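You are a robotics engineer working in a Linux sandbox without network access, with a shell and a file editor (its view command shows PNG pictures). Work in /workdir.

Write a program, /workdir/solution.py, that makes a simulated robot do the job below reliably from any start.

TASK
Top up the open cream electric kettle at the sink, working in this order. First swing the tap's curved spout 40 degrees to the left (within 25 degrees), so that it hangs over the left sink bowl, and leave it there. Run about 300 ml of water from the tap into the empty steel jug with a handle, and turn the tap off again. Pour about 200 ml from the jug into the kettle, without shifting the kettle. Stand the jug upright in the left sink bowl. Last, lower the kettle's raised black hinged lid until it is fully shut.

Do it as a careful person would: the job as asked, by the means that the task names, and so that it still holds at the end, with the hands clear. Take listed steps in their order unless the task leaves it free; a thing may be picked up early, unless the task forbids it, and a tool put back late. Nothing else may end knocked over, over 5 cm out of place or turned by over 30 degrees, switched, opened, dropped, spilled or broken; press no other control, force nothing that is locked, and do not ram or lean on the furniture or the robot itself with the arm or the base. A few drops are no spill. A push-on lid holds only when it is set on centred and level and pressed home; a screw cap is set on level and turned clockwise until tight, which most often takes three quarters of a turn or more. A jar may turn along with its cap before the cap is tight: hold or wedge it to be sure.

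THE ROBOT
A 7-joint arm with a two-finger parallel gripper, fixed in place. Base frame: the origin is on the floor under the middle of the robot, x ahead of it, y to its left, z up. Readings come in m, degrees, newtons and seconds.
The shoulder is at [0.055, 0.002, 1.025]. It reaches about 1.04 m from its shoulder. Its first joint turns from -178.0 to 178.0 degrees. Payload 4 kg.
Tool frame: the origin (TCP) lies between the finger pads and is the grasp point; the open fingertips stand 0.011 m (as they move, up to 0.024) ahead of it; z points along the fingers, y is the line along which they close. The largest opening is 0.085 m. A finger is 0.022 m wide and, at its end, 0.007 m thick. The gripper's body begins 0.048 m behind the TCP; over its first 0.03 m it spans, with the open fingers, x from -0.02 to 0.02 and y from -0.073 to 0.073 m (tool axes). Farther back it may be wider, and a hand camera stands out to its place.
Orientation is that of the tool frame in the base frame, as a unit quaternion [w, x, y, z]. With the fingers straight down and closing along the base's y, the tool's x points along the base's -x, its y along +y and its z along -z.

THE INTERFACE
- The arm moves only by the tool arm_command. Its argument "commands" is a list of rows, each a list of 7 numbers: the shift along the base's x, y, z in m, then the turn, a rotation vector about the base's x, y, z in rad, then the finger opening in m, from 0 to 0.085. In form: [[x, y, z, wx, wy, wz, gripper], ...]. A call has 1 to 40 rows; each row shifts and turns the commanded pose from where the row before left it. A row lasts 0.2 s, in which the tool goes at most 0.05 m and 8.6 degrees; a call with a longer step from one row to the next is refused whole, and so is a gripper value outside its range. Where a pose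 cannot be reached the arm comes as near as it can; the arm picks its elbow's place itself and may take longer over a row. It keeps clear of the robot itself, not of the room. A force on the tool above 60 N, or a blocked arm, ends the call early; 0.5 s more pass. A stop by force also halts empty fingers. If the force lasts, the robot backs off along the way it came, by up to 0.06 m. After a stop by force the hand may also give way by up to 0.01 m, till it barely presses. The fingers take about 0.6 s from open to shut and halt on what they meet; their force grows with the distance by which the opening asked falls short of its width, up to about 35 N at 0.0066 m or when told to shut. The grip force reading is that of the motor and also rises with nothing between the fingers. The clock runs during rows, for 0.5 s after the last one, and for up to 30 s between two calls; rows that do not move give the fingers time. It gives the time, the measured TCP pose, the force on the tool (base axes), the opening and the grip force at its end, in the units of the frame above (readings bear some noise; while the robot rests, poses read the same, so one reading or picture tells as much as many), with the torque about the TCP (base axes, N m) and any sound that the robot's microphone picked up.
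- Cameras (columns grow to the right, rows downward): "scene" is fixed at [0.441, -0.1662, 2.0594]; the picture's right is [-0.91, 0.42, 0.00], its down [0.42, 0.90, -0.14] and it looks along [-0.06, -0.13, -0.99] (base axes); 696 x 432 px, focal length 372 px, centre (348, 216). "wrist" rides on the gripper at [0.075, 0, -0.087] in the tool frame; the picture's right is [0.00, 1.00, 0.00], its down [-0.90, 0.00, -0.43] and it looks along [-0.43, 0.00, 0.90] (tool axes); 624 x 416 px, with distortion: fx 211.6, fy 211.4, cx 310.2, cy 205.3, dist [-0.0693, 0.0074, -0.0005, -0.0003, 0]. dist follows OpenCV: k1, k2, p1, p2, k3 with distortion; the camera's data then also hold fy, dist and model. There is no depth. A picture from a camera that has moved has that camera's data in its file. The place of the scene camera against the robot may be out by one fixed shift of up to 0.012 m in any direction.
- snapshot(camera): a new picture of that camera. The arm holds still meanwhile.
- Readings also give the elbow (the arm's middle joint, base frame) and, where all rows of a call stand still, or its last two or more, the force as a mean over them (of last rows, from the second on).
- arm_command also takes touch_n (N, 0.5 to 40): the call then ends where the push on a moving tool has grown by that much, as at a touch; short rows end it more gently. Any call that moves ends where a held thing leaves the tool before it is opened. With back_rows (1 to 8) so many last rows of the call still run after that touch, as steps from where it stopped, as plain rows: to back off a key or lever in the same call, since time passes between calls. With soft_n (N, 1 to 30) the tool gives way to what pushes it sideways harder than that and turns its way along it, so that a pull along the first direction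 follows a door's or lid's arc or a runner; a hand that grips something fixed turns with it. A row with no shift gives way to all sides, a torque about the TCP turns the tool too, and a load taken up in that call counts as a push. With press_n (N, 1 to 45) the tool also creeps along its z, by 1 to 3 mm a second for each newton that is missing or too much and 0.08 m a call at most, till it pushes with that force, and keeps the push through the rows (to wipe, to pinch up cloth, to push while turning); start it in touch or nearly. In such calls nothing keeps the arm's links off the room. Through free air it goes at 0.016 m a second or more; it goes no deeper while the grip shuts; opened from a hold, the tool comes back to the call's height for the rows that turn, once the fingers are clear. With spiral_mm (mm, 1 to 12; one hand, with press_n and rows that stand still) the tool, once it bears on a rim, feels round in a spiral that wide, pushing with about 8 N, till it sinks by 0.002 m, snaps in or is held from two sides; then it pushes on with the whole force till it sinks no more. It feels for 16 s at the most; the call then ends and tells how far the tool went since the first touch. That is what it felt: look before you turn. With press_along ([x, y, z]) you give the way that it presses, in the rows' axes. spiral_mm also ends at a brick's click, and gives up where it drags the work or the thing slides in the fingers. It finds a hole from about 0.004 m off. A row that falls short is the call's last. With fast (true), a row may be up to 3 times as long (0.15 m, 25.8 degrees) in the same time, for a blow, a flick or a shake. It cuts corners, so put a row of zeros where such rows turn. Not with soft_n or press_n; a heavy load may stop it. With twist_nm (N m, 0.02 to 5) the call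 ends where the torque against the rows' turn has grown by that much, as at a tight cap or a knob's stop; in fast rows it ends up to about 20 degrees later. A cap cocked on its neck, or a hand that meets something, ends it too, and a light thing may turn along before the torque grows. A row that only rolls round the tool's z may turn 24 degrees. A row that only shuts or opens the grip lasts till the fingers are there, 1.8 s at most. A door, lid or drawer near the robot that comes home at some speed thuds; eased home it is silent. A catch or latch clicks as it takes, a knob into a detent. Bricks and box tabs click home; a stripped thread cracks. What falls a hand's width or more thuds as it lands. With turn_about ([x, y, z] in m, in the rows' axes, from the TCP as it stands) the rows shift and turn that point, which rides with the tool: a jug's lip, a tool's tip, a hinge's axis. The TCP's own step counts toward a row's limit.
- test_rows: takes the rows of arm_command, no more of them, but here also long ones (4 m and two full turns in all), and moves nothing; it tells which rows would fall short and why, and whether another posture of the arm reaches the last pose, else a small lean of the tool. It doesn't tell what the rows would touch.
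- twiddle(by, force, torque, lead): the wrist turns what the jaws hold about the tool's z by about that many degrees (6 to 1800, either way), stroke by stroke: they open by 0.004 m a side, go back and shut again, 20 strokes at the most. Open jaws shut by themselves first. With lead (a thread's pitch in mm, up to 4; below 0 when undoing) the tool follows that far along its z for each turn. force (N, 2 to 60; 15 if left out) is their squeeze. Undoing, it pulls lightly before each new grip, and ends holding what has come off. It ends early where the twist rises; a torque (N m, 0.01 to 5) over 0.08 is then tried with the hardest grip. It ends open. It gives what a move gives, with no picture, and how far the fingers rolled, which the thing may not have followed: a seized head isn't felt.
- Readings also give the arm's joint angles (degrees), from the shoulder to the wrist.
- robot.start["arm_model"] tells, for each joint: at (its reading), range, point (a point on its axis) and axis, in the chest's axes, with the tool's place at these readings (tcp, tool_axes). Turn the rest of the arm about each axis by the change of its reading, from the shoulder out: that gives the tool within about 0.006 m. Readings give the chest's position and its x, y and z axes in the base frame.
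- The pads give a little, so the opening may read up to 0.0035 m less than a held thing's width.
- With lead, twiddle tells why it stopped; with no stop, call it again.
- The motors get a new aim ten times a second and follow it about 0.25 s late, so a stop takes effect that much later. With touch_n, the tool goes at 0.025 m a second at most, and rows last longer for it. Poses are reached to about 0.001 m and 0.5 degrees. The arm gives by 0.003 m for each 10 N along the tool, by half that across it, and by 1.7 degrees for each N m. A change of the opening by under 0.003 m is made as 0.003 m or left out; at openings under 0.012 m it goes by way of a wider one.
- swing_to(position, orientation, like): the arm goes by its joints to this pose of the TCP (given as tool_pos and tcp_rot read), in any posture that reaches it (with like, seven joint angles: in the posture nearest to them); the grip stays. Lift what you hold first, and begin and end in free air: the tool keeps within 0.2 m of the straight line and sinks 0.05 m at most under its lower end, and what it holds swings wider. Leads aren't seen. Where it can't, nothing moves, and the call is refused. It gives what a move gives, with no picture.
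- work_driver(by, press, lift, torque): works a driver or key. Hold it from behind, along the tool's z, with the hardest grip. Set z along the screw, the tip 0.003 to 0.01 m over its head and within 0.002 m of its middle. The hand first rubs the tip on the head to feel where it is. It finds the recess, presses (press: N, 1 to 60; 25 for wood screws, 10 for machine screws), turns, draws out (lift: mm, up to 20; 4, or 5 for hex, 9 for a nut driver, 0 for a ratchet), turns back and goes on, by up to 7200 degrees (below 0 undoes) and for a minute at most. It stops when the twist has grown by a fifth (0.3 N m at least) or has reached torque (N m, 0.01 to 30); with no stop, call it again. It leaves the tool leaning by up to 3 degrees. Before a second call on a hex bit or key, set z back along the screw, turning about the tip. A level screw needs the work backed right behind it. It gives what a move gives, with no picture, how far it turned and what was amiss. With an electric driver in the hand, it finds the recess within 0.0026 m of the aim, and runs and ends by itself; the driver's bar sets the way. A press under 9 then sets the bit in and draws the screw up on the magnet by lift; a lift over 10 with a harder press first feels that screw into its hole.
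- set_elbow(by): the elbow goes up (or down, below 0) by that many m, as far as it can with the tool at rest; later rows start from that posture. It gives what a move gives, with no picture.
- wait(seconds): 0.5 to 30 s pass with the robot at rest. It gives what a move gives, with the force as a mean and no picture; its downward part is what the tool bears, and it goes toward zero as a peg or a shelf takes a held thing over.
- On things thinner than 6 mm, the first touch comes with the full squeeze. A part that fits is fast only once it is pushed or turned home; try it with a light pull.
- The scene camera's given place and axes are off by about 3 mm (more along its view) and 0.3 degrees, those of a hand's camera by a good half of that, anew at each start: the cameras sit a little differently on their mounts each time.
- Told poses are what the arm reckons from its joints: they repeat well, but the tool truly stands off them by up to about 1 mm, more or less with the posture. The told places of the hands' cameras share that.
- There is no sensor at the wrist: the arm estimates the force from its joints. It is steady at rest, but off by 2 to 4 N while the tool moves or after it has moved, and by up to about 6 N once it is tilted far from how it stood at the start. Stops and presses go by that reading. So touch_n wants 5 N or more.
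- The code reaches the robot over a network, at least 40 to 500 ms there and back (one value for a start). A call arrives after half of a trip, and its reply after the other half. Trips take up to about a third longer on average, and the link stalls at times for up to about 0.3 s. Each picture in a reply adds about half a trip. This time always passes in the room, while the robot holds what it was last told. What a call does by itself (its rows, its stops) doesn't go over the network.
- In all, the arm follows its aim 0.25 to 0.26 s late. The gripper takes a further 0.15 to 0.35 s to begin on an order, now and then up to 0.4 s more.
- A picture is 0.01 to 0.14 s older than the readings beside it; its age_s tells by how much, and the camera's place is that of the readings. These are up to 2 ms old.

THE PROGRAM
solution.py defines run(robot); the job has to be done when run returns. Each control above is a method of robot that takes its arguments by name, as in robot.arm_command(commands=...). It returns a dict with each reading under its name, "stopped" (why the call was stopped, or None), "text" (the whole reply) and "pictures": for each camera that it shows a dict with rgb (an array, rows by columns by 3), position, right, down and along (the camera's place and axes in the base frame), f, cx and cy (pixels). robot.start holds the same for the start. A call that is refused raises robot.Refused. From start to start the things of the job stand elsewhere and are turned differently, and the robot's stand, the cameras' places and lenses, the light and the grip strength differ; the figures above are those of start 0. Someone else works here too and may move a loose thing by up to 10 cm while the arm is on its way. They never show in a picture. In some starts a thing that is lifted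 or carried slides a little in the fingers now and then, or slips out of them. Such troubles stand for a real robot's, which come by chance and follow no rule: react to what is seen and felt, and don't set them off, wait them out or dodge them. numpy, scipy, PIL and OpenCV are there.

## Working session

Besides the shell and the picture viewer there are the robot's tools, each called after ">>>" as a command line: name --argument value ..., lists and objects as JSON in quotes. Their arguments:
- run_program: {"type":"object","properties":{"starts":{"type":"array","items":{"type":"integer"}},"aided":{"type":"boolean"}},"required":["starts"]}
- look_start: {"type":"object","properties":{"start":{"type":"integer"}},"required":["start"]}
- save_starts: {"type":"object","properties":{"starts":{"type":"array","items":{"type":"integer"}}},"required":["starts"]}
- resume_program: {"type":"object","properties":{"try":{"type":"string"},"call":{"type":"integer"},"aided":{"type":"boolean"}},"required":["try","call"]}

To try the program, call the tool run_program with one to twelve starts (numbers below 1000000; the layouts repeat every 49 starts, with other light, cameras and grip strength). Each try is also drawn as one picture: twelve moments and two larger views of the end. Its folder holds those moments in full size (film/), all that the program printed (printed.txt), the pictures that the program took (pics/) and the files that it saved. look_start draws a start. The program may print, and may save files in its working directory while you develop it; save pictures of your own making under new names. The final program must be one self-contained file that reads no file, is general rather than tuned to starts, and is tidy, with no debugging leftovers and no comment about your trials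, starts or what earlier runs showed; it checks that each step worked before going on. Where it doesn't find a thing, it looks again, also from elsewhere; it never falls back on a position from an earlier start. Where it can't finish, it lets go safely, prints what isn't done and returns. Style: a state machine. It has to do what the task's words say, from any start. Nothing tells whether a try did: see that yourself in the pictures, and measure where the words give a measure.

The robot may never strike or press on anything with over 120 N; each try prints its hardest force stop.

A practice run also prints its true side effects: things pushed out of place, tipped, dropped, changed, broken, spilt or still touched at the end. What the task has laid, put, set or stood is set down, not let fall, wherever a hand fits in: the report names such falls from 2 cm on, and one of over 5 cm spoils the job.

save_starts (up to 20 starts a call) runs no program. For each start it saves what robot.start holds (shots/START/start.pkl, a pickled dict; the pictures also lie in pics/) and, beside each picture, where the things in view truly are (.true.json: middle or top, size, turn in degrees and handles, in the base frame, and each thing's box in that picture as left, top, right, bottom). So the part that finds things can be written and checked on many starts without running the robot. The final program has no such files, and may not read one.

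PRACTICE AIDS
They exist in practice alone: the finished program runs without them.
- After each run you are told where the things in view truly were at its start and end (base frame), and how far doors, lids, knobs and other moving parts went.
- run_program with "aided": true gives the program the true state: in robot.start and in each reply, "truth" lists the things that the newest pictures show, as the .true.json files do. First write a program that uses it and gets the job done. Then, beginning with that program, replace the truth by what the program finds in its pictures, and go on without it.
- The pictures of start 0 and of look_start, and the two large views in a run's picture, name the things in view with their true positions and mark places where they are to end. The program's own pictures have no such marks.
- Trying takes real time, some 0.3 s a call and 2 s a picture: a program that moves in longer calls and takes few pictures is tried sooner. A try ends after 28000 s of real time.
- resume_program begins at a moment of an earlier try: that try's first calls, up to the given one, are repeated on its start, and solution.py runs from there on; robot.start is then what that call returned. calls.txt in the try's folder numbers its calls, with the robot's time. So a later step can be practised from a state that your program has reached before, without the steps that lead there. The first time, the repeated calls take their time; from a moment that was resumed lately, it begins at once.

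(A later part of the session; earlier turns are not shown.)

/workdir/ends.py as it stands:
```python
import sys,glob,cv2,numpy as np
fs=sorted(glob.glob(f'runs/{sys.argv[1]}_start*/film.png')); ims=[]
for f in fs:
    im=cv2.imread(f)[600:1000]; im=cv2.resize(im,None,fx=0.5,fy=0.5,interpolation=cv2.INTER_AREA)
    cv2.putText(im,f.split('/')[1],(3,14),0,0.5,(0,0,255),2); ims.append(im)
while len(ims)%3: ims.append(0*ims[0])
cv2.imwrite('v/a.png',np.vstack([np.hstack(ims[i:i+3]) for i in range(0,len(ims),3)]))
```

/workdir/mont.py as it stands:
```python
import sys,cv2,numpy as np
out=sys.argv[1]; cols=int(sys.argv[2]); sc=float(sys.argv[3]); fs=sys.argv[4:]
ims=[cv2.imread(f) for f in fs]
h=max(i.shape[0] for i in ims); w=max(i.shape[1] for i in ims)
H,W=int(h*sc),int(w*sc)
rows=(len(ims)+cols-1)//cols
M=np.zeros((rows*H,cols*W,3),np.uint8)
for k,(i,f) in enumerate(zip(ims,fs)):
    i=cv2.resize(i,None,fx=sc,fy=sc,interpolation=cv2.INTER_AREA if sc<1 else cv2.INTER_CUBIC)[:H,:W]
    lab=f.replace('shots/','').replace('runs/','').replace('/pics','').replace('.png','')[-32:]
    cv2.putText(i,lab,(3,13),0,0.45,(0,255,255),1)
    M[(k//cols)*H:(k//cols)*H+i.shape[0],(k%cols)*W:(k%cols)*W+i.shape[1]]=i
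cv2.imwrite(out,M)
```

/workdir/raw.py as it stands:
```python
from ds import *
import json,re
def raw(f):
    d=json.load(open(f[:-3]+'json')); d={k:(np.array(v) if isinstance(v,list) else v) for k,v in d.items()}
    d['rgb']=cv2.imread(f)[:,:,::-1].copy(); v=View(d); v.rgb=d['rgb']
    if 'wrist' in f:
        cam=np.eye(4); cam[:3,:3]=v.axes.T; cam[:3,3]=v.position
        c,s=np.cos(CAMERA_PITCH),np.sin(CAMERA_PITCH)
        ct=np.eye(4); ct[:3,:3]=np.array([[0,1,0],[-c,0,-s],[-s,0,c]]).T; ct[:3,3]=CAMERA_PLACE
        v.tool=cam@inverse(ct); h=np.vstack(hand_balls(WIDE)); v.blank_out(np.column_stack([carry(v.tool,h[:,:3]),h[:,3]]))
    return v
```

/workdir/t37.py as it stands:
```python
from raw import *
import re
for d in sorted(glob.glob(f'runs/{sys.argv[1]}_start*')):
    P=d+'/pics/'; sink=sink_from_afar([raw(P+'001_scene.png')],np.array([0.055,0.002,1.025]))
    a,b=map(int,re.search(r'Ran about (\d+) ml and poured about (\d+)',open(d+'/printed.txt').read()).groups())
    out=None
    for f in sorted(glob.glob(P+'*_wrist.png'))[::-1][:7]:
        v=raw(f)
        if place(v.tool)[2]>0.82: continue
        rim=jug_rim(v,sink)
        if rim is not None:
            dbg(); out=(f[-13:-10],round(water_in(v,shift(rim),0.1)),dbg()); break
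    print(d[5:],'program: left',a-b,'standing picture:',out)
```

>>> run_program --starts '[403,404,405,406,407,408,409,410,411,412,413,414]'

```text
start 403: the program ran to its end; ended at 393 s after 147 calls; force stops 0; side effects: none; picture: runs/040_start403/film.png
truly, at the start (base frame, m): tap spout middle [0.46, -0.655, 1.193], turned to 0.0 degrees (shut 0.0, open 75.0); steel jug middle [0.839, -0.127, 0.96], turned -145.0 degrees; kettle middle [0.132, -0.718, 0.743], turned 15.0 degrees; left sink bowl top [0.474, -0.382, 0.645], turned -135.0 degrees; kettle lid middle [0.152, -0.712, 0.901], turned to 81.8 degrees (shut 0.0, open 82.0)
truly, at the end (base frame, m): tap spout middle [0.521, -0.634, 1.193], turned to -40.1 degrees (shut 0.0, open 75.0); steel jug middle [0.489, -0.447, 0.695], turned 153.0 degrees; kettle middle [0.132, -0.718, 0.743], turned 15.0 degrees; left sink bowl top [0.474, -0.382, 0.645], turned -135.0 degrees; kettle lid middle [0.104, -0.725, 0.844], turned to -0.0 degrees (shut 0.0, open 82.0); tap lever middle [0.476, -0.712, 0.967], turned to -0.0 degrees (shut 0.0, open 50.0); kettle switch middle [0.18, -0.805, 0.667], turned to 0.0 degrees (shut 0.0, open 14.0); washing-up liquid bottle middle [0.442, -0.883, 1.01], turned -129.0 degrees; bottle cap middle [0.442, -0.883, 1.13], turned -129.0 degrees
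truly, parts that move: tap spout turns from 0 (shut) to 75 (open) degrees: 0 at the start, -40.1 to 0.1 on the way, -40.1 at the end; kettle lid turns from 0 (shut) to 82 (open) degrees: 81.8 at the start, -0 to 81.8 on the way, -0 at the end; teal tongs arm turns from -3 (shut) to 4 (open) degrees: -3 at the start, -3 to -3 on the way, -3 at the end; spray head turns from 0 (shut) to 30 (open) degrees: 10 at the start, 10 to 10 on the way, 10 at the end; tongs arm turns from 0 (shut) to 20 (open) degrees: -0 at the start, -0 to -0 on the way, -0 at the end; tap lever turns from 0 (shut) to 50 (open) degrees: 0 at the start, 0 to 0 on the way, -0 at the end; kettle switch turns from 0 (shut) to 14 (open) degrees: 0 at the start, 0 to 0 on the way, 0 at the end
Trying to take the full jug: the jug gives way in the fingers.
Ran about 288 ml and poured about 192 ml.
The job is done.

start 404: the program ran to its end; ended at 467 s after 173 calls; force stops 0; side effects: none; picture: runs/040_start404/film.png
truly, at the start (base frame, m): tap spout middle [0.425, -0.549, 1.193], turned to 0.0 degrees (shut 0.0, open 75.0); steel jug middle [0.683, 0.0, 0.96], turned 61.0 degrees; kettle middle [0.137, -0.518, 0.743], turned -128.0 degrees; left sink bowl top [0.438, -0.276, 0.645], turned -135.0 degrees; kettle lid middle [0.124, -0.535, 0.901], turned to 81.8 degrees (shut 0.0, open 82.0)
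truly, at the end (base frame, m): tap spout middle [0.485, -0.528, 1.193], turned to -40.0 degrees (shut 0.0, open 75.0); steel jug middle [0.468, -0.313, 0.695], turned 92.0 degrees; kettle middle [0.137, -0.518, 0.743], turned -128.0 degrees; left sink bowl top [0.438, -0.276, 0.645], turned -135.0 degrees; kettle lid middle [0.155, -0.496, 0.844], turned to -0.0 degrees (shut 0.0, open 82.0); spray head middle [0.491, -0.398, 1.056], turned to 10.0 degrees (shut 0.0, open 30.0); tap lever middle [0.44, -0.606, 0.967], turned to -0.0 degrees (shut 0.0, open 50.0); kettle switch middle [0.046, -0.477, 0.667], turned to 0.0 degrees (shut 0.0, open 14.0); washing-up liquid bottle middle [0.464, -0.72, 1.01], turned -129.0 degrees; bottle cap middle [0.464, -0.72, 1.13], turned -129.0 degrees
truly, parts that move: tap spout turns from 0 (shut) to 75 (open) degrees: 0 at the start, -40.1 to 0 on the way, -40 at the end; kettle lid turns from 0 (shut) to 82 (open) degrees: 81.8 at the start, -0 to 81.8 on the way, -0 at the end; spray head turns from 0 (shut) to 30 (open) degrees: 10 at the start, 10 to 10 on the way, 10 at the end; tap lever turns from 0 (shut) to 50 (open) degrees: 0 at the start, 0 to 16.4 on the way, -0 at the end; teal tongs arm turns from -3 (shut) to 4 (open) degrees: -3 at the start, -3 to -3 on the way, -3 at the end; tongs arm turns from 0 (shut) to 20 (open) degrees: -0 at the start, -0 to -0 on the way, -0 at the end; kettle switch turns from 0 (shut) to 14 (open) degrees: 0 at the start, 0 to 0 on the way, 0 at the end
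Trying to pick up the jug: the jug gives way in the fingers.
Trying to carry the jug to the kettle: the jug does not show in the fingers.
Ran about 290 ml and poured about 186 ml.
The job is done.

start 405: the program ran to its end; ended at 330 s after 117 calls; force stops 0; side effects: none; picture: runs/040_start405/film.png
truly, at the start (base frame, m): tap spout middle [0.46, -0.584, 1.193], turned to 0.0 degrees (shut 0.0, open 75.0); steel jug middle [0.803, 0.085, 0.96], turned -139.0 degrees; kettle middle [0.178, -0.658, 0.743], turned 59.0 degrees; left sink bowl top [0.474, -0.311, 0.645], turned -135.0 degrees; kettle lid middle [0.189, -0.639, 0.901], turned to 81.8 degrees (shut 0.0, open 82.0)
truly, at the end (base frame, m): tap spout middle [0.521, -0.563, 1.193], turned to -39.8 degrees (shut 0.0, open 75.0); steel jug middle [0.515, -0.335, 0.695], turned 165.0 degrees; kettle middle [0.178, -0.658, 0.743], turned 59.0 degrees; left sink bowl top [0.474, -0.311, 0.645], turned -135.0 degrees; kettle lid middle [0.163, -0.682, 0.844], turned to -0.0 degrees (shut 0.0, open 82.0); tap lever middle [0.476, -0.641, 0.967], turned to -0.0 degrees (shut 0.0, open 50.0); washing-up liquid bottle middle [0.489, -0.765, 1.01], turned -129.0 degrees; bottle cap middle [0.489, -0.765, 1.13], turned -129.0 degrees; kettle switch middle [0.273, -0.687, 0.667], turned to 0.0 degrees (shut 0.0, open 14.0); spray head middle [0.526, -0.433, 1.056], turned to 10.0 degrees (shut 0.0, open 30.0)
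truly, parts that move: tap spout turns from 0 (shut) to 75 (open) degrees: 0 at the start, -39.8 to 0 on the way, -39.8 at the end; kettle lid turns from 0 (shut) to 82 (open) degrees: 81.8 at the start, -0 to 81.8 on the way, -0 at the end; spray head turns from 0 (shut) to 30 (open) degrees: 10 at the start, 10 to 10 on the way, 10 at the end; tap lever turns from 0 (shut) to 50 (open) degrees: 0 at the start, 0 to 16.8 on the way, -0 at the end; teal tongs arm turns from -3 (shut) to 4 (open) degrees: -3 at the start, -3 to -3 on the way, -3 at the end; tongs arm turns from 0 (shut) to 20 (open) degrees: -0 at the start, -0 to -0 on the way, -0 at the end; kettle switch turns from 0 (shut) to 14 (open) degrees: 0 at the start, 0 to 0 on the way, 0 at the end
Ran about 298 ml and poured about 203 ml.
The job is done.

start 406: the program ran to its end; ended at 354 s after 128 calls; force stops 0; side effects: none; picture: runs/040_start406/film.png
truly, at the start (base frame, m): tap spout middle [0.495, -0.62, 1.193], turned to 0.0 degrees (shut 0.0, open 75.0); steel jug middle [0.816, -0.041, 0.96], turned 95.0 degrees; kettle middle [0.182, -0.659, 0.743], turned 110.0 degrees; left sink bowl top [0.509, -0.346, 0.645], turned -135.0 degrees; kettle lid middle [0.174, -0.639, 0.901], turned to 81.8 degrees (shut 0.0, open 82.0)
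truly, at the end (base frame, m): tap spout middle [0.556, -0.598, 1.193], turned to -40.1 degrees (shut 0.0, open 75.0); steel jug middle [0.521, -0.385, 0.695], turned 70.0 degrees; kettle middle [0.182, -0.659, 0.743], turned 110.0 degrees; left sink bowl top [0.509, -0.346, 0.645], turned -135.0 degrees; kettle lid middle [0.191, -0.686, 0.844], turned to -0.0 degrees (shut 0.0, open 82.0); tap lever middle [0.511, -0.676, 0.967], turned to -0.0 degrees (shut 0.0, open 50.0); washing-up liquid bottle middle [0.474, -0.851, 1.01], turned -129.0 degrees; kettle switch middle [0.264, -0.603, 0.667], turned to 0.0 degrees (shut 0.0, open 14.0); bottle cap middle [0.474, -0.851, 1.13], turned -129.0 degrees; spray head middle [0.562, -0.469, 1.056], turned to 10.0 degrees (shut 0.0, open 30.0)
truly, parts that move: tap spout turns from 0 (shut) to 75 (open) degrees: 0 at the start, -40.1 to 0.4 on the way, -40.1 at the end; kettle lid turns from 0 (shut) to 82 (open) degrees: 81.8 at the start, -0 to 81.8 on the way, -0 at the end; spray head turns from 0 (shut) to 30 (open) degrees: 10 at the start, 10 to 10 on the way, 10 at the end; teal tongs arm turns from -3 (shut) to 4 (open) degrees: -3 at the start, -3 to -3 on the way, -3 at the end; tongs arm turns from 0 (shut) to 20 (open) degrees: -0 at the start, -0 to -0 on the way, -0 at the end; tap lever turns from 0 (shut) to 50 (open) degrees: 0 at the start, 0 to 17.5 on the way, -0 at the end; kettle switch turns from 0 (shut) to 14 (open) degrees: 0 at the start, 0 to 0 on the way, 0 at the end
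Trying to pick up the jug: the jug has moved.
Ran about 300 ml and poured about 203 ml.
The job is done.

start 407: the program ran to its end; ended at 344 s after 124 calls; force stops 0; side effects: none; picture: runs/040_start407/film.png
truly, at the start (base frame, m): tap spout middle [0.46, -0.584, 1.193], turned to 0.0 degrees (shut 0.0, open 75.0); steel jug middle [0.865, 0.063, 0.96], turned -16.0 degrees; kettle middle [0.228, -0.593, 0.743], turned -68.0 degrees; left sink bowl top [0.474, -0.311, 0.645], turned -135.0 degrees; kettle lid middle [0.237, -0.613, 0.901], turned to 81.8 degrees (shut 0.0, open 82.0)
truly, at the end (base frame, m): tap spout middle [0.52, -0.563, 1.193], turned to -39.5 degrees (shut 0.0, open 75.0); steel jug middle [0.476, -0.325, 0.695], turned -30.0 degrees; kettle middle [0.228, -0.593, 0.743], turned -68.0 degrees; left sink bowl top [0.474, -0.311, 0.645], turned -135.0 degrees; kettle lid middle [0.218, -0.567, 0.844], turned to -0.0 degrees (shut 0.0, open 82.0); tap lever middle [0.476, -0.641, 0.967], turned to -0.0 degrees (shut 0.0, open 50.0); spray head middle [0.524, -0.433, 1.056], turned to 10.0 degrees (shut 0.0, open 30.0); washing-up liquid bottle middle [0.5, -0.754, 1.01], turned -129.0 degrees; kettle switch middle [0.148, -0.652, 0.667], turned to 0.0 degrees (shut 0.0, open 14.0); bottle cap middle [0.5, -0.754, 1.13], turned -129.0 degrees
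truly, parts that move: tap spout turns from 0 (shut) to 75 (open) degrees: 0 at the start, -39.5 to 0.2 on the way, -39.5 at the end; kettle lid turns from 0 (shut) to 82 (open) degrees: 81.8 at the start, -0 to 81.8 on the way, -0 at the end; spray head turns from 0 (shut) to 30 (open) degrees: 10 at the start, 10 to 10 on the way, 10 at the end; tap lever turns from 0 (shut) to 50 (open) degrees: 0 at the start, 0 to 16.6 on the way, -0 at the end; teal tongs arm turns from -3 (shut) to 4 (open) degrees: -3 at the start, -3 to -3 on the way, -3 at the end; tongs arm turns from 0 (shut) to 20 (open) degrees: -0 at the start, -0 to -0 on the way, -0 at the end; kettle switch turns from 0 (shut) to 14 (open) degrees: 0 at the start, 0 to 0 on the way, 0 at the end
Trying to pick up the jug: the jug has moved.
Ran about 294 ml and poured about 194 ml.
The job is done.

start 408: the program ran to its end; ended at 445 s after 164 calls; force stops 0; side effects: none; picture: runs/040_start408/film.png
truly, at the start (base frame, m): tap spout middle [0.425, -0.549, 1.193], turned to 0.0 degrees (shut 0.0, open 75.0); steel jug middle [0.815, 0.092, 0.96], turned 84.0 degrees; kettle middle [0.095, -0.531, 0.743], turned 87.0 degrees; left sink bowl top [0.438, -0.276, 0.645], turned -135.0 degrees; kettle lid middle [0.096, -0.51, 0.901], turned to 81.8 degrees (shut 0.0, open 82.0)
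truly, at the end (base frame, m): tap spout middle [0.486, -0.528, 1.193], turned to -40.3 degrees (shut 0.0, open 75.0); steel jug middle [0.446, -0.303, 0.695], turned 30.0 degrees; kettle middle [0.095, -0.531, 0.743], turned 87.0 degrees; left sink bowl top [0.438, -0.276, 0.645], turned -135.0 degrees; kettle lid middle [0.093, -0.559, 0.844], turned to -0.0 degrees (shut 0.0, open 82.0); tap lever middle [0.44, -0.606, 0.967], turned to -0.0 degrees (shut 0.0, open 50.0); kettle switch middle [0.193, -0.513, 0.667], turned to 0.0 degrees (shut 0.0, open 14.0); spray head middle [0.492, -0.398, 1.056], turned to 9.9 degrees (shut 0.0, open 30.0); washing-up liquid bottle middle [0.459, -0.725, 1.01], turned -129.0 degrees; bottle cap middle [0.459, -0.725, 1.13], turned -129.0 degrees
truly, parts that move: tap spout turns from 0 (shut) to 75 (open) degrees: 0 at the start, -40.3 to 0 on the way, -40.3 at the end; kettle lid turns from 0 (shut) to 82 (open) degrees: 81.8 at the start, -0 to 81.8 on the way, -0 at the end; spray head turns from 0 (shut) to 30 (open) degrees: 10 at the start, 9.9 to 10 on the way, 9.9 at the end; teal tongs arm turns from -3 (shut) to 4 (open) degrees: -3 at the start, -3 to -3 on the way, -3 at the end; tap lever turns from 0 (shut) to 50 (open) degrees: 0 at the start, 0 to 16 on the way, -0 at the end; tongs arm turns from 0 (shut) to 20 (open) degrees: -0 at the start, -0 to -0 on the way, -0 at the end; kettle switch turns from 0 (shut) to 14 (open) degrees: 0 at the start, 0 to 0 on the way, 0 at the end
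Trying to stand the jug in the left bowl: a move fell short (stopped in row 5: the held thing left the tool; the commanded pose is now the measured one).
Trying to take the full jug: the jug gives way in the fingers.
Ran about 298 ml and poured about 194 ml.
The job is done.

start 409: the program ran to its end; ended at 348 s after 119 calls; force stops 0; side effects: none; picture: runs/040_start409/film.png
truly, at the start (base frame, m): tap spout middle [0.425, -0.62, 1.193], turned to 0.0 degrees (shut 0.0, open 75.0); steel jug middle [0.773, -0.012, 0.96], turned -103.0 degrees; kettle middle [0.057, -0.649, 0.743], turned 120.0 degrees; left sink bowl top [0.438, -0.346, 0.645], turned -135.0 degrees; kettle lid middle [0.045, -0.63, 0.901], turned to 81.8 degrees (shut 0.0, open 82.0)
truly, at the end (base frame, m): tap spout middle [0.485, -0.598, 1.193], turned to -39.9 degrees (shut 0.0, open 75.0); steel jug middle [0.478, -0.37, 0.695], turned 178.0 degrees; kettle middle [0.057, -0.649, 0.743], turned 120.0 degrees; left sink bowl top [0.438, -0.346, 0.645], turned -135.0 degrees; kettle lid middle [0.07, -0.673, 0.844], turned to -0.0 degrees (shut 0.0, open 82.0); kettle switch middle [0.129, -0.58, 0.667], turned to 0.0 degrees (shut 0.0, open 14.0); tap lever middle [0.44, -0.676, 0.967], turned to -0.0 degrees (shut 0.0, open 50.0); washing-up liquid bottle middle [0.459, -0.795, 1.01], turned -129.0 degrees; bottle cap middle [0.459, -0.795, 1.13], turned -129.0 degrees; spray head middle [0.49, -0.469, 1.056], turned to 10.0 degrees (shut 0.0, open 30.0)
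truly, parts that move: tap spout turns from 0 (shut) to 75 (open) degrees: 0 at the start, -39.9 to 0.4 on the way, -39.9 at the end; kettle lid turns from 0 (shut) to 82 (open) degrees: 81.8 at the start, -0 to 81.8 on the way, -0 at the end; spray head turns from 0 (shut) to 30 (open) degrees: 10 at the start, 10 to 10 on the way, 10 at the end; tap lever turns from 0 (shut) to 50 (open) degrees: 0 at the start, 0 to 16.6 on the way, -0 at the end; teal tongs arm turns from -3 (shut) to 4 (open) degrees: -3 at the start, -3 to -3 on the way, -3 at the end; tongs arm turns from 0 (shut) to 20 (open) degrees: -0 at the start, -0 to -0 on the way, -0 at the end; kettle switch turns from 0 (shut) to 14 (open) degrees: 0 at the start, 0 to 0 on the way, 0 at the end
Ran about 299 ml and poured about 198 ml.
The job is done.

start 410: the program ran to its end; ended at 367 s after 145 calls; force stops 0; side effects: none; picture: runs/040_start410/film.png
truly, at the start (base frame, m): tap spout middle [0.46, -0.584, 1.193], turned to 0.0 degrees (shut 0.0, open 75.0); steel jug middle [0.874, 0.018, 0.96], turned 32.0 degrees; kettle middle [0.257, -0.654, 0.743], turned 132.0 degrees; left sink bowl top [0.474, -0.311, 0.645], turned -135.0 degrees; kettle lid middle [0.242, -0.638, 0.901], turned to 81.8 degrees (shut 0.0, open 82.0)
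truly, at the end (base frame, m): tap spout middle [0.521, -0.563, 1.193], turned to -40.1 degrees (shut 0.0, open 75.0); steel jug middle [0.476, -0.338, 0.695], turned 23.0 degrees; kettle middle [0.257, -0.654, 0.743], turned 132.0 degrees; left sink bowl top [0.474, -0.311, 0.645], turned -135.0 degrees; kettle lid middle [0.276, -0.675, 0.844], turned to -0.0 degrees (shut 0.0, open 82.0); tap lever middle [0.476, -0.641, 0.967], turned to -0.0 degrees (shut 0.0, open 50.0); washing-up liquid bottle middle [0.495, -0.759, 1.01], turned -129.0 degrees; bottle cap middle [0.495, -0.759, 1.13], turned -129.0 degrees; spray head middle [0.527, -0.433, 1.056], turned to 10.0 degrees (shut 0.0, open 30.0); kettle switch middle [0.313, -0.571, 0.667], turned to 0.0 degrees (shut 0.0, open 14.0)
truly, parts that move: tap spout turns from 0 (shut) to 75 (open) degrees: 0 at the start, -40.1 to 0 on the way, -40.1 at the end; kettle lid turns from 0 (shut) to 82 (open) degrees: 81.8 at the start, -0 to 81.8 on the way, -0 at the end; spray head turns from 0 (shut) to 30 (open) degrees: 10 at the start, 10 to 10 on the way, 10 at the end; tap lever turns from 0 (shut) to 50 (open) degrees: 0 at the start, 0 to 16.3 on the way, -0 at the end; teal tongs arm turns from -3 (shut) to 4 (open) degrees: -3 at the start, -3 to -3 on the way, -3 at the end; tongs arm turns from 0 (shut) to 20 (open) degrees: -0 at the start, -0 to -0 on the way, -0 at the end; kettle switch turns from 0 (shut) to 14 (open) degrees: 0 at the start, 0 to 0 on the way, 0 at the end
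Trying to take the full jug: the jug does not show in the fingers.
Trying to stand the jug in the left bowl: the jug does not show in the fingers.
Ran about 295 ml and poured about 196 ml.
The job is done.

start 411: the program ran to its end; ended at 311 s after 118 calls; force stops 0; side effects: none; picture: runs/040_start411/film.png
truly, at the start (base frame, m): tap spout middle [0.46, -0.584, 1.193], turned to 0.0 degrees (shut 0.0, open 75.0); steel jug middle [0.66, -0.086, 0.96], turned 162.0 degrees; kettle middle [0.118, -0.603, 0.743], turned -49.0 degrees; left sink bowl top [0.474, -0.311, 0.645], turned -135.0 degrees; kettle lid middle [0.132, -0.619, 0.901], turned to 81.8 degrees (shut 0.0, open 82.0)
truly, at the end (base frame, m): tap spout middle [0.52, -0.563, 1.193], turned to -39.6 degrees (shut 0.0, open 75.0); steel jug middle [0.512, -0.332, 0.695], turned 180.0 degrees; kettle middle [0.118, -0.603, 0.743], turned -49.0 degrees; left sink bowl top [0.474, -0.311, 0.645], turned -135.0 degrees; kettle lid middle [0.1, -0.581, 0.844], turned to -0.0 degrees (shut 0.0, open 82.0); kettle switch middle [0.061, -0.685, 0.667], turned to 0.0 degrees (shut 0.0, open 14.0); tap lever middle [0.476, -0.641, 0.967], turned to -0.0 degrees (shut 0.0, open 50.0); spray head middle [0.525, -0.433, 1.056], turned to 10.0 degrees (shut 0.0, open 30.0)
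truly, parts that move: tap spout turns from 0 (shut) to 75 (open) degrees: 0 at the start, -39.6 to 0 on the way, -39.6 at the end; kettle lid turns from 0 (shut) to 82 (open) degrees: 81.8 at the start, -0 to 81.8 on the way, -0 at the end; spray head turns from 0 (shut) to 30 (open) degrees: 10 at the start, 10 to 10 on the way, 10 at the end; teal tongs arm turns from -3 (shut) to 4 (open) degrees: -3 at the start, -3 to -3 on the way, -3 at the end; tongs arm turns from 0 (shut) to 20 (open) degrees: -0 at the start, -0 to -0 on the way, -0 at the end; tap lever turns from 0 (shut) to 50 (open) degrees: 0 at the start, 0 to 15.9 on the way, -0 at the end; kettle switch turns from 0 (shut) to 14 (open) degrees: 0 at the start, 0 to 0 on the way, 0 at the end
Ran about 286 ml and poured about 195 ml.
The job is done.

start 412: the program ran to its end; ended at 333 s after 125 calls; force stops 0; side effects: none; picture: runs/040_start412/film.png
truly, at the start (base frame, m): tap spout middle [0.389, -0.584, 1.193], turned to 0.0 degrees (shut 0.0, open 75.0); steel jug middle [0.678, -0.059, 0.96], turned 155.0 degrees; kettle middle [0.155, -0.674, 0.743], turned 116.0 degrees; left sink bowl top [0.403, -0.311, 0.645], turned -135.0 degrees; kettle lid middle [0.145, -0.655, 0.901], turned to 81.8 degrees (shut 0.0, open 82.0); drain tray middle [0.742, -0.124, 0.923], turned -130.0 degrees
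truly, at the end (base frame, m): tap spout middle [0.45, -0.563, 1.193], turned to -40.1 degrees (shut 0.0, open 75.0); steel jug middle [0.433, -0.341, 0.695], turned 131.0 degrees; kettle middle [0.155, -0.674, 0.743], turned 115.0 degrees; left sink bowl top [0.403, -0.311, 0.645], turned -135.0 degrees; kettle lid middle [0.166, -0.7, 0.844], turned to -0.0 degrees (shut 0.0, open 82.0); tap lever middle [0.405, -0.641, 0.967], turned to -0.0 degrees (shut 0.0, open 50.0); washing-up liquid bottle middle [0.378, -0.806, 1.01], turned -129.0 degrees; bottle cap middle [0.378, -0.806, 1.13], turned -129.0 degrees; spray head middle [0.456, -0.434, 1.056], turned to 9.9 degrees (shut 0.0, open 30.0); kettle switch middle [0.232, -0.611, 0.667], turned to 0.0 degrees (shut 0.0, open 14.0)
truly, parts that move: tap spout turns from 0 (shut) to 75 (open) degrees: 0 at the start, -40.1 to 0 on the way, -40.1 at the end; kettle lid turns from 0 (shut) to 82 (open) degrees: 81.8 at the start, -0 to 81.8 on the way, -0 at the end; spray head turns from 0 (shut) to 30 (open) degrees: 10 at the start, 9.9 to 10 on the way, 9.9 at the end; teal tongs arm turns from -3 (shut) to 4 (open) degrees: -3 at the start, -3 to -3 on the way, -3 at the end; tongs arm turns from 0 (shut) to 20 (open) degrees: -0 at the start, -0 to -0 on the way, -0 at the end; tap lever turns from 0 (shut) to 50 (open) degrees: 0 at the start, 0 to 16.8 on the way, -0 at the end; kettle switch turns from 0 (shut) to 14 (open) degrees: 0 at the start, 0 to 0 on the way, 0 at the end
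Ran about 288 ml and poured about 205 ml.
The job is done.

start 413: the program ran to its end; ended at 312 s after 120 calls; force stops 0; side effects: none; picture: runs/040_start413/film.png
truly, at the start (base frame, m): tap spout middle [0.495, -0.62, 1.193], turned to 0.0 degrees (shut 0.0, open 75.0); steel jug middle [0.697, -0.148, 0.96], turned 171.0 degrees; kettle middle [0.235, -0.571, 0.743], turned 156.0 degrees; left sink bowl top [0.509, -0.346, 0.645], turned -135.0 degrees; kettle lid middle [0.215, -0.563, 0.901], turned to 82.0 degrees (shut 0.0, open 82.0)
truly, at the end (base frame, m): tap spout middle [0.556, -0.598, 1.193], turned to -39.9 degrees (shut 0.0, open 75.0); steel jug middle [0.526, -0.416, 0.695], turned 137.0 degrees; kettle middle [0.235, -0.571, 0.743], turned 156.0 degrees; left sink bowl top [0.509, -0.346, 0.645], turned -135.0 degrees; kettle lid middle [0.26, -0.583, 0.844], turned to -0.0 degrees (shut 0.0, open 82.0); tap lever middle [0.511, -0.676, 0.967], turned to -0.0 degrees (shut 0.0, open 50.0); spray head middle [0.561, -0.469, 1.056], turned to 10.0 degrees (shut 0.0, open 30.0); kettle switch middle [0.252, -0.473, 0.667], turned to 0.0 degrees (shut 0.0, open 14.0); washing-up liquid bottle middle [0.489, -0.837, 1.01], turned -129.0 degrees; bottle cap middle [0.489, -0.837, 1.13], turned -129.0 degrees
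truly, parts that move: tap spout turns from 0 (shut) to 75 (open) degrees: 0 at the start, -40 to 0.1 on the way, -39.9 at the end; kettle lid turns from 0 (shut) to 82 (open) degrees: 82 at the start, -0 to 82 on the way, -0 at the end; spray head turns from 0 (shut) to 30 (open) degrees: 10 at the start, 10 to 10 on the way, 10 at the end; teal tongs arm turns from -3 (shut) to 4 (open) degrees: -3 at the start, -3 to -3 on the way, -3 at the end; tap lever turns from 0 (shut) to 50 (open) degrees: 0 at the start, 0 to 16.7 on the way, -0 at the end; tongs arm turns from 0 (shut) to 20 (open) degrees: -0 at the start, -0 to -0 on the way, -0 at the end; kettle switch turns from 0 (shut) to 14 (open) degrees: 0 at the start, 0 to 0 on the way, 0 at the end
Ran about 287 ml and poured about 201 ml.
The job is done.

start 414: the program ran to its end; ended at 347 s after 119 calls; force stops 0; side effects: none; picture: runs/040_start414/film.png
truly, at the start (base frame, m): tap spout middle [0.389, -0.584, 1.193], turned to 0.0 degrees (shut 0.0, open 75.0); steel jug middle [0.739, 0.009, 0.96], turned -132.0 degrees; kettle middle [0.215, -0.698, 0.743], turned 61.0 degrees; left sink bowl top [0.403, -0.311, 0.645], turned -135.0 degrees; kettle lid middle [0.225, -0.679, 0.901], turned to 81.8 degrees (shut 0.0, open 82.0); drain tray middle [0.785, -0.083, 0.923], turned -130.0 degrees; pastry brush middle [0.825, -0.179, 0.924], turned -52.0 degrees; teal tongs arm middle [0.752, -0.287, 1.048], turned to -3.0 degrees (shut -3.0, open 4.0); teal tongs middle [0.773, -0.291, 1.043], turned 158.0 degrees; melon baller middle [0.814, -0.273, 0.987], turned -112.0 degrees; serving spoon middle [0.834, -0.269, 1.012], turned -120.0 degrees; tongs arm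 middle [0.779, -0.324, 1.064], turned to -0.0 degrees (shut 0.0, open 20.0); nylon ladle middle [0.795, -0.319, 0.992], turned -55.0 degrees; enamel pot middle [0.915, -0.148, 0.966], turned -135.0 degrees; utensil pot middle [0.823, -0.302, 0.969], turned -136.0 degrees; steel tongs middle [0.748, -0.361, 1.056], turned -130.0 degrees
truly, at the end (base frame, m): tap spout middle [0.45, -0.563, 1.193], turned to -40.0 degrees (shut 0.0, open 75.0); steel jug middle [0.44, -0.332, 0.695], turned -173.0 degrees; kettle middle [0.215, -0.698, 0.743], turned 61.0 degrees; left sink bowl top [0.403, -0.311, 0.645], turned -135.0 degrees; kettle lid middle [0.202, -0.723, 0.844], turned to -0.0 degrees (shut 0.0, open 82.0); tap lever middle [0.405, -0.641, 0.967], turned to -0.0 degrees (shut 0.0, open 50.0); washing-up liquid bottle middle [0.419, -0.765, 1.01], turned -129.0 degrees; bottle cap middle [0.419, -0.765, 1.13], turned -129.0 degrees; spray head middle [0.455, -0.433, 1.056], turned to 10.0 degrees (shut 0.0, open 30.0); kettle switch middle [0.312, -0.724, 0.667], turned to 0.0 degrees (shut 0.0, open 14.0)
truly, parts that move: tap spout turns from 0 (shut) to 75 (open) degrees: 0 at the start, -40 to 0 on the way, -40 at the end; kettle lid turns from 0 (shut) to 82 (open) degrees: 81.8 at the start, -0 to 81.8 on the way, -0 at the end; teal tongs arm turns from -3 (shut) to 4 (open) degrees: -3 at the start, -3 to -3 on the way, -3 at the end; tongs arm turns from 0 (shut) to 20 (open) degrees: -0 at the start, -0 to -0 on the way, -0 at the end; spray head turns from 0 (shut) to 30 (open) degrees: 10 at the start, 10 to 10 on the way, 10 at the end; tap lever turns from 0 (shut) to 50 (open) degrees: 0 at the start, 0 to 16.4 on the way, -0 at the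 end; kettle switch turns from 0 (shut) to 14 (open) degrees: 0 at the start, 0 to 0 on the way, 0 at the end
Ran about 293 ml and poured about 203 ml.
The job is done.
```

```bash
cd /workdir; export OMP_NUM_THREADS=1; python3 t37.py 040; python3 ends.py 040; cp v/a.png v/b.png; for s in 403 404 408 410; do echo $s $(ls runs/040_start$s/pics/*wrist.png | xargs -n1 basename | cut -c1-3); done
```

```text
040_start403 program: left 96 standing picture: ('166', 87, 'water 0.33')
040_start404 program: left 104 standing picture: ('195', 89, 'water 0.36')
040_start405 program: left 95 standing picture: ('134', 83, 'water 0.33')
040_start406 program: left 97 standing picture: ('143', 85, 'water 0.36')
040_start407 program: left 100 standing picture: ('140', 106, 'water 0.31')
040_start408 program: left 104 standing picture: ('185', 91, 'water 0.35')
040_start409 program: left 101 standing picture: ('135', 102, 'water 0.38')
040_start410 program: left 99 standing picture: ('164', 83, 'water 0.36')
040_start411 program: left 91 standing picture: ('133', 81, 'water 0.36')
040_start412 program: left 83 standing picture: ('139', 81, 'water 0.36')
040_start413 program: left 86 standing picture: ('130', 58, 'water 0.39')
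040_start414 program: left 90 standing picture: ('131', 104, 'water 0.29')
403 000 006 010 026 030 035 038 041 047 074 097 100 108 112 122 126 131 138 143 145 148 150 152 157 160 166 170 174 183
404 000 004 008 023 027 032 041 044 048 053 056 059 065 088 109 113 119 124 126 129 131 135 140 145 151 155 158 160 162 165 169 172 175 179 181 186 189 195 199 202 210
408 000 005 010 025 029 034 037 045 047 051 056 059 062 068 092 097 121 124 131 136 146 148 152 158 162 165 167 169 172 176 180 185 189 193 201
410 000 004 008 024 028 033 036 039 045 069 097 101 107 112 114 116 122 129 136 141 143 146 148 150 155 159 164 168 172 180
```

View /workdir/v/b.png

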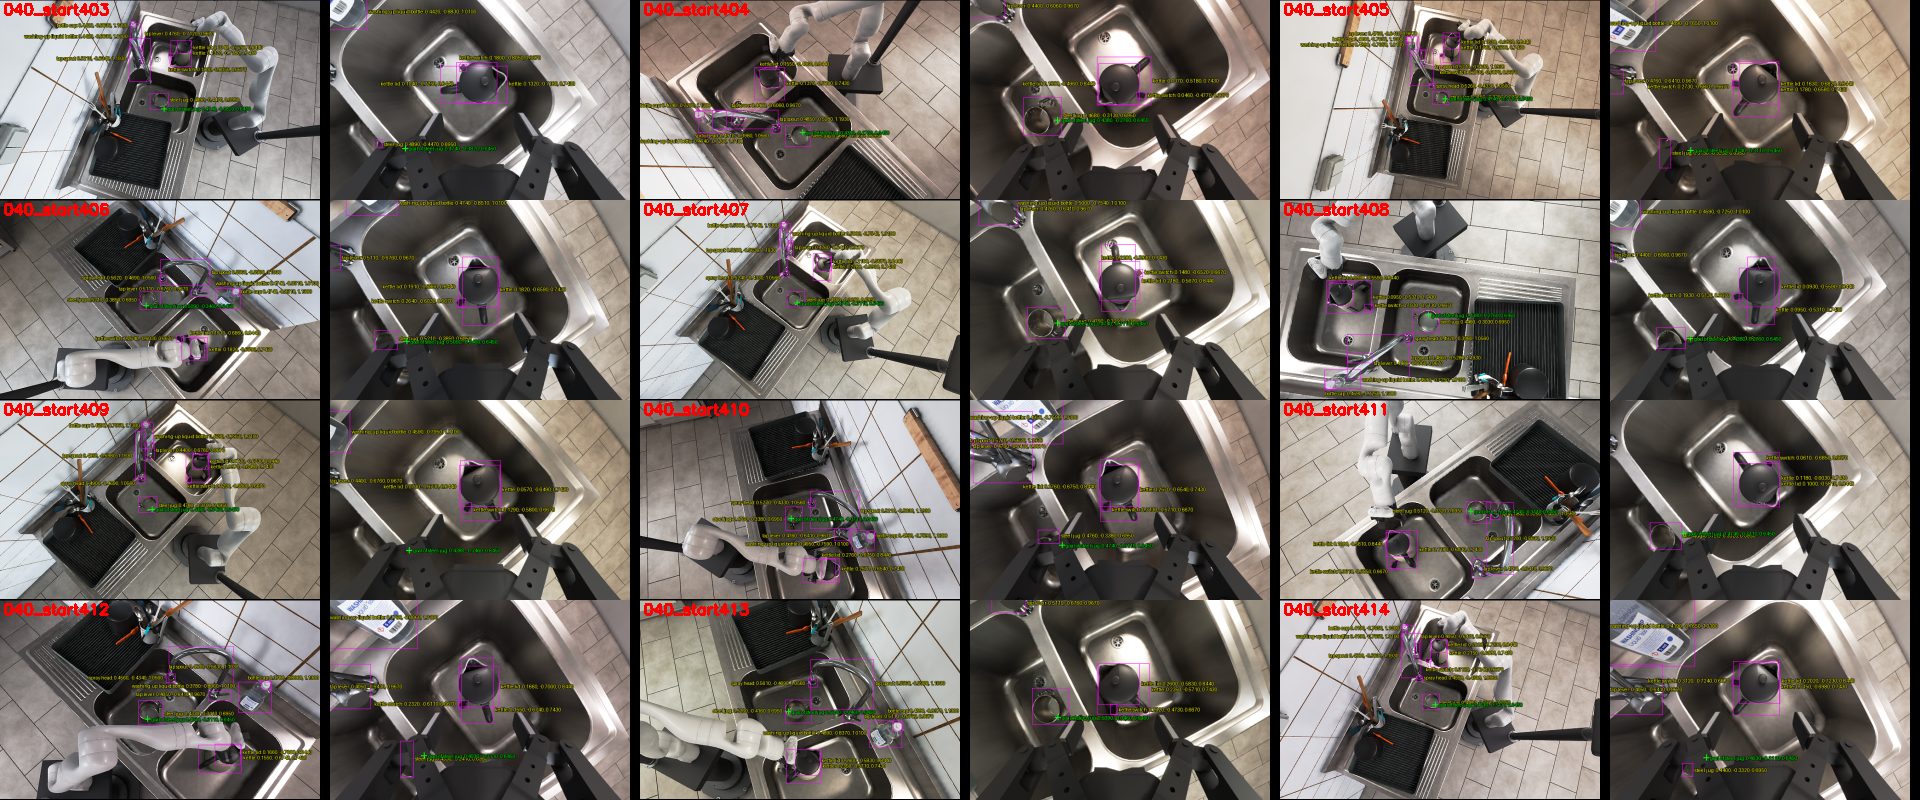

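```bash
cd /workdir; R=runs/040_start; python3 mont.py v/a.png 4 0.7 ${R}403/pics/{047,074,097}_wrist.png ${R}408/pics/{034,037,045,047}_wrist.png ${R}404/pics/{126,129,131}_wrist.png ${R}410/pics/{112,114,116,122}_wrist.png ${R}404/pics/{135,140}_wrist.png
```

```text
(no output)
```

View /workdir/v/a.png

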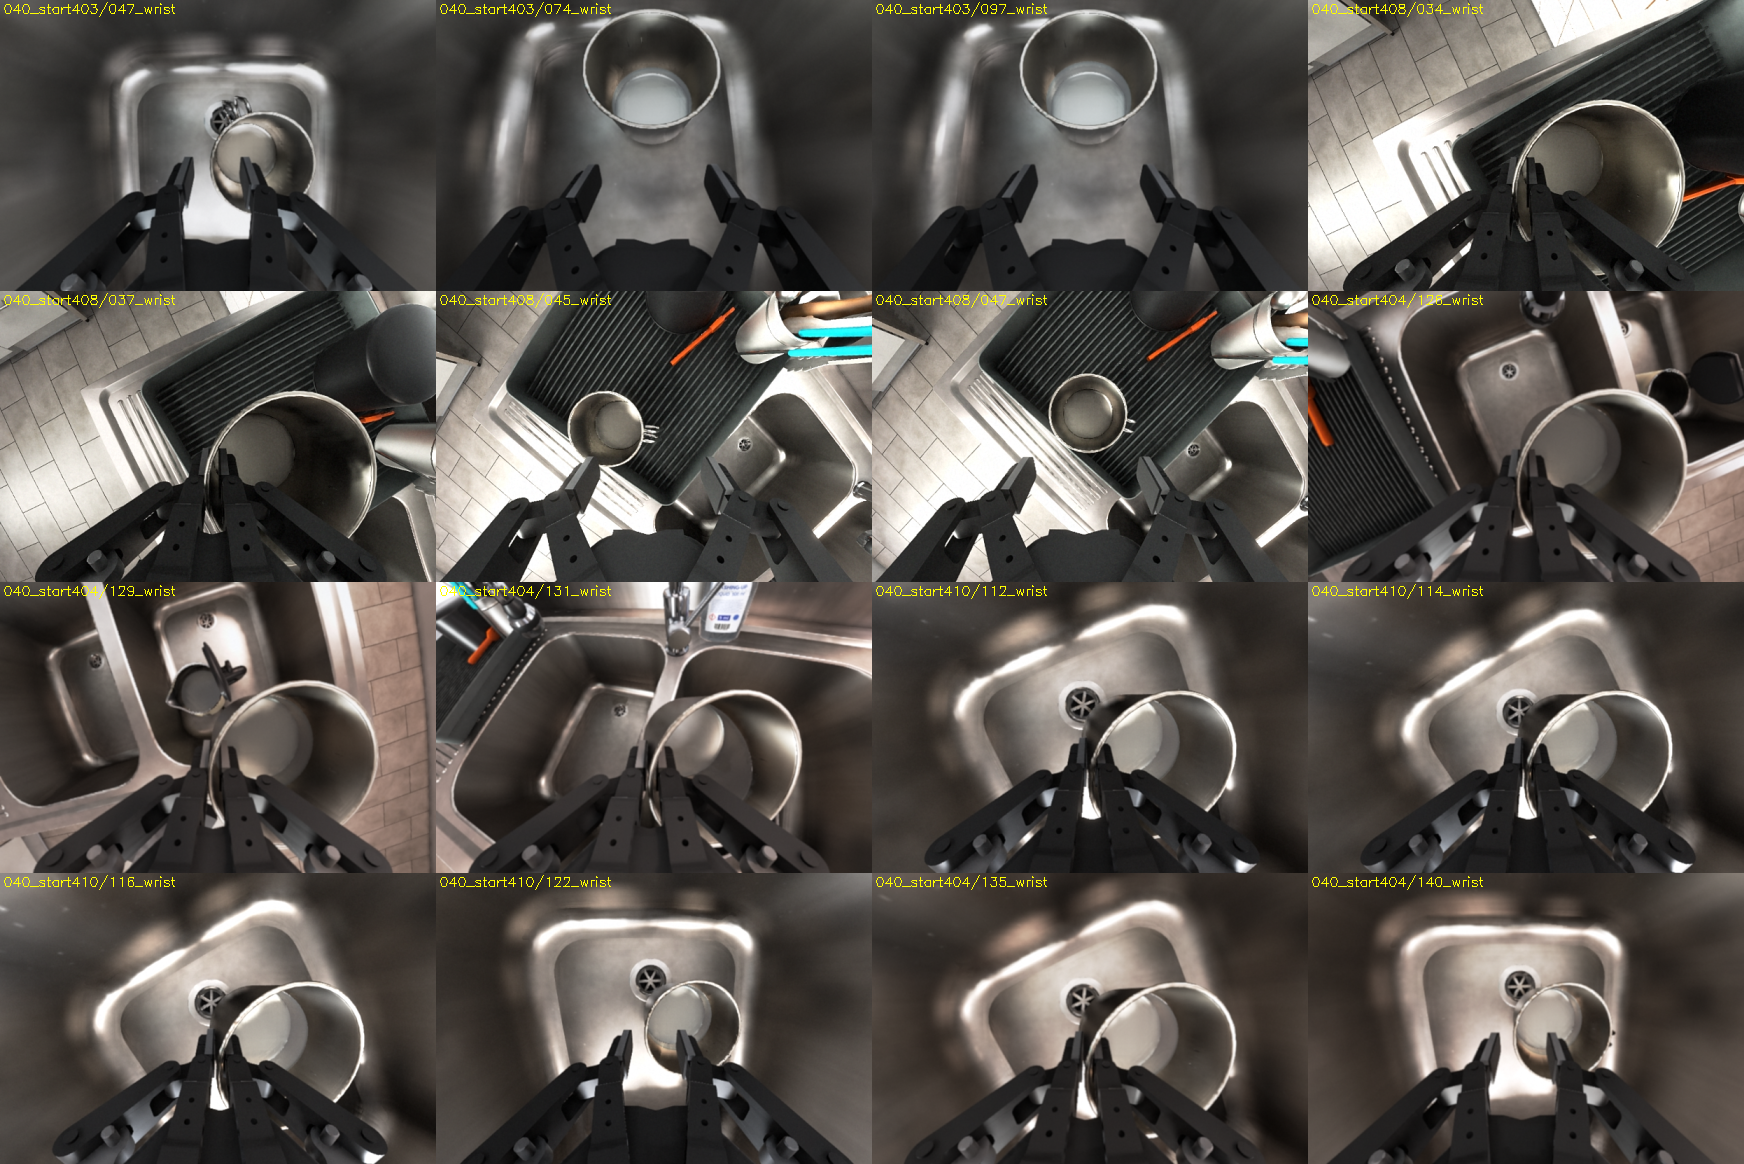

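```bash
cd /workdir; cmp solution.py runs/040_start414/solution.py && cmp solution.py runs/039_start391/solution.py && echo same; grep -n "^import\|^from" solution.py | tr '\n' ';'; echo; grep -n "print(" solution.py; grep -n -i -E "truth|pickle|open\(|debug|imwrite|earlier run|start [0-9]|trials|TODO" solution.py | cut -c1-140; cat runs/039_*/printed.txt runs/040_*/printed.txt | grep -v "^Ran" | cut -c1-95 | sort | uniq -c; cat runs/039_*/printed.txt runs/040_*/printed.txt | awk '/^Ran/{if(!a||$3<a)a=$3; if($3>b)b=$3; if(!c||$8<c)c=$8; if($8>d)d=$8} END{print a,b,c,d}'; grep -l "gives way\|does not show\|slid too" runs/039_*/printed.txt runs/040_*/printed.txt | tr '\n' ' '
```

```text
same
11:import collections;12:import contextlib;13:import enum;14:import itertools;16:import cv2;17:import numpy as np;18:from scipy import ndimage, optimize;19:from scipy.spatial.transform import Rotation;
1413:                print(f"Trying to {state.value}: {trouble}.")
1887:        print(f"Ran about {self.in_jug + self.poured:.0f} ml and poured about {self.poured:.0f} ml.")
1888:        print("Not done: " + "; ".join(left) + "." if left else "The job is done.")
     24 The job is done.
      1 Trying to carry the jug to the kettle: the jug does not show in the fingers.
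      1 Trying to pick up the jug: the jug gives way in the fingers.
      6 Trying to pick up the jug: the jug has moved.
      1 Trying to stand the jug in the left bowl: a move fell short (stopped in row 5: the held thing l
      1 Trying to stand the jug in the left bowl: the jug does not show in the fingers.
      1 Trying to take the full jug: the jug does not show in the fingers.
      3 Trying to take the full jug: the jug gives way in the fingers.
282 309 186 205
runs/039_start398/printed.txt runs/040_start403/printed.txt runs/040_start404/printed.txt runs/040_start408/printed.txt runs/040_start410/printed.txt 
```

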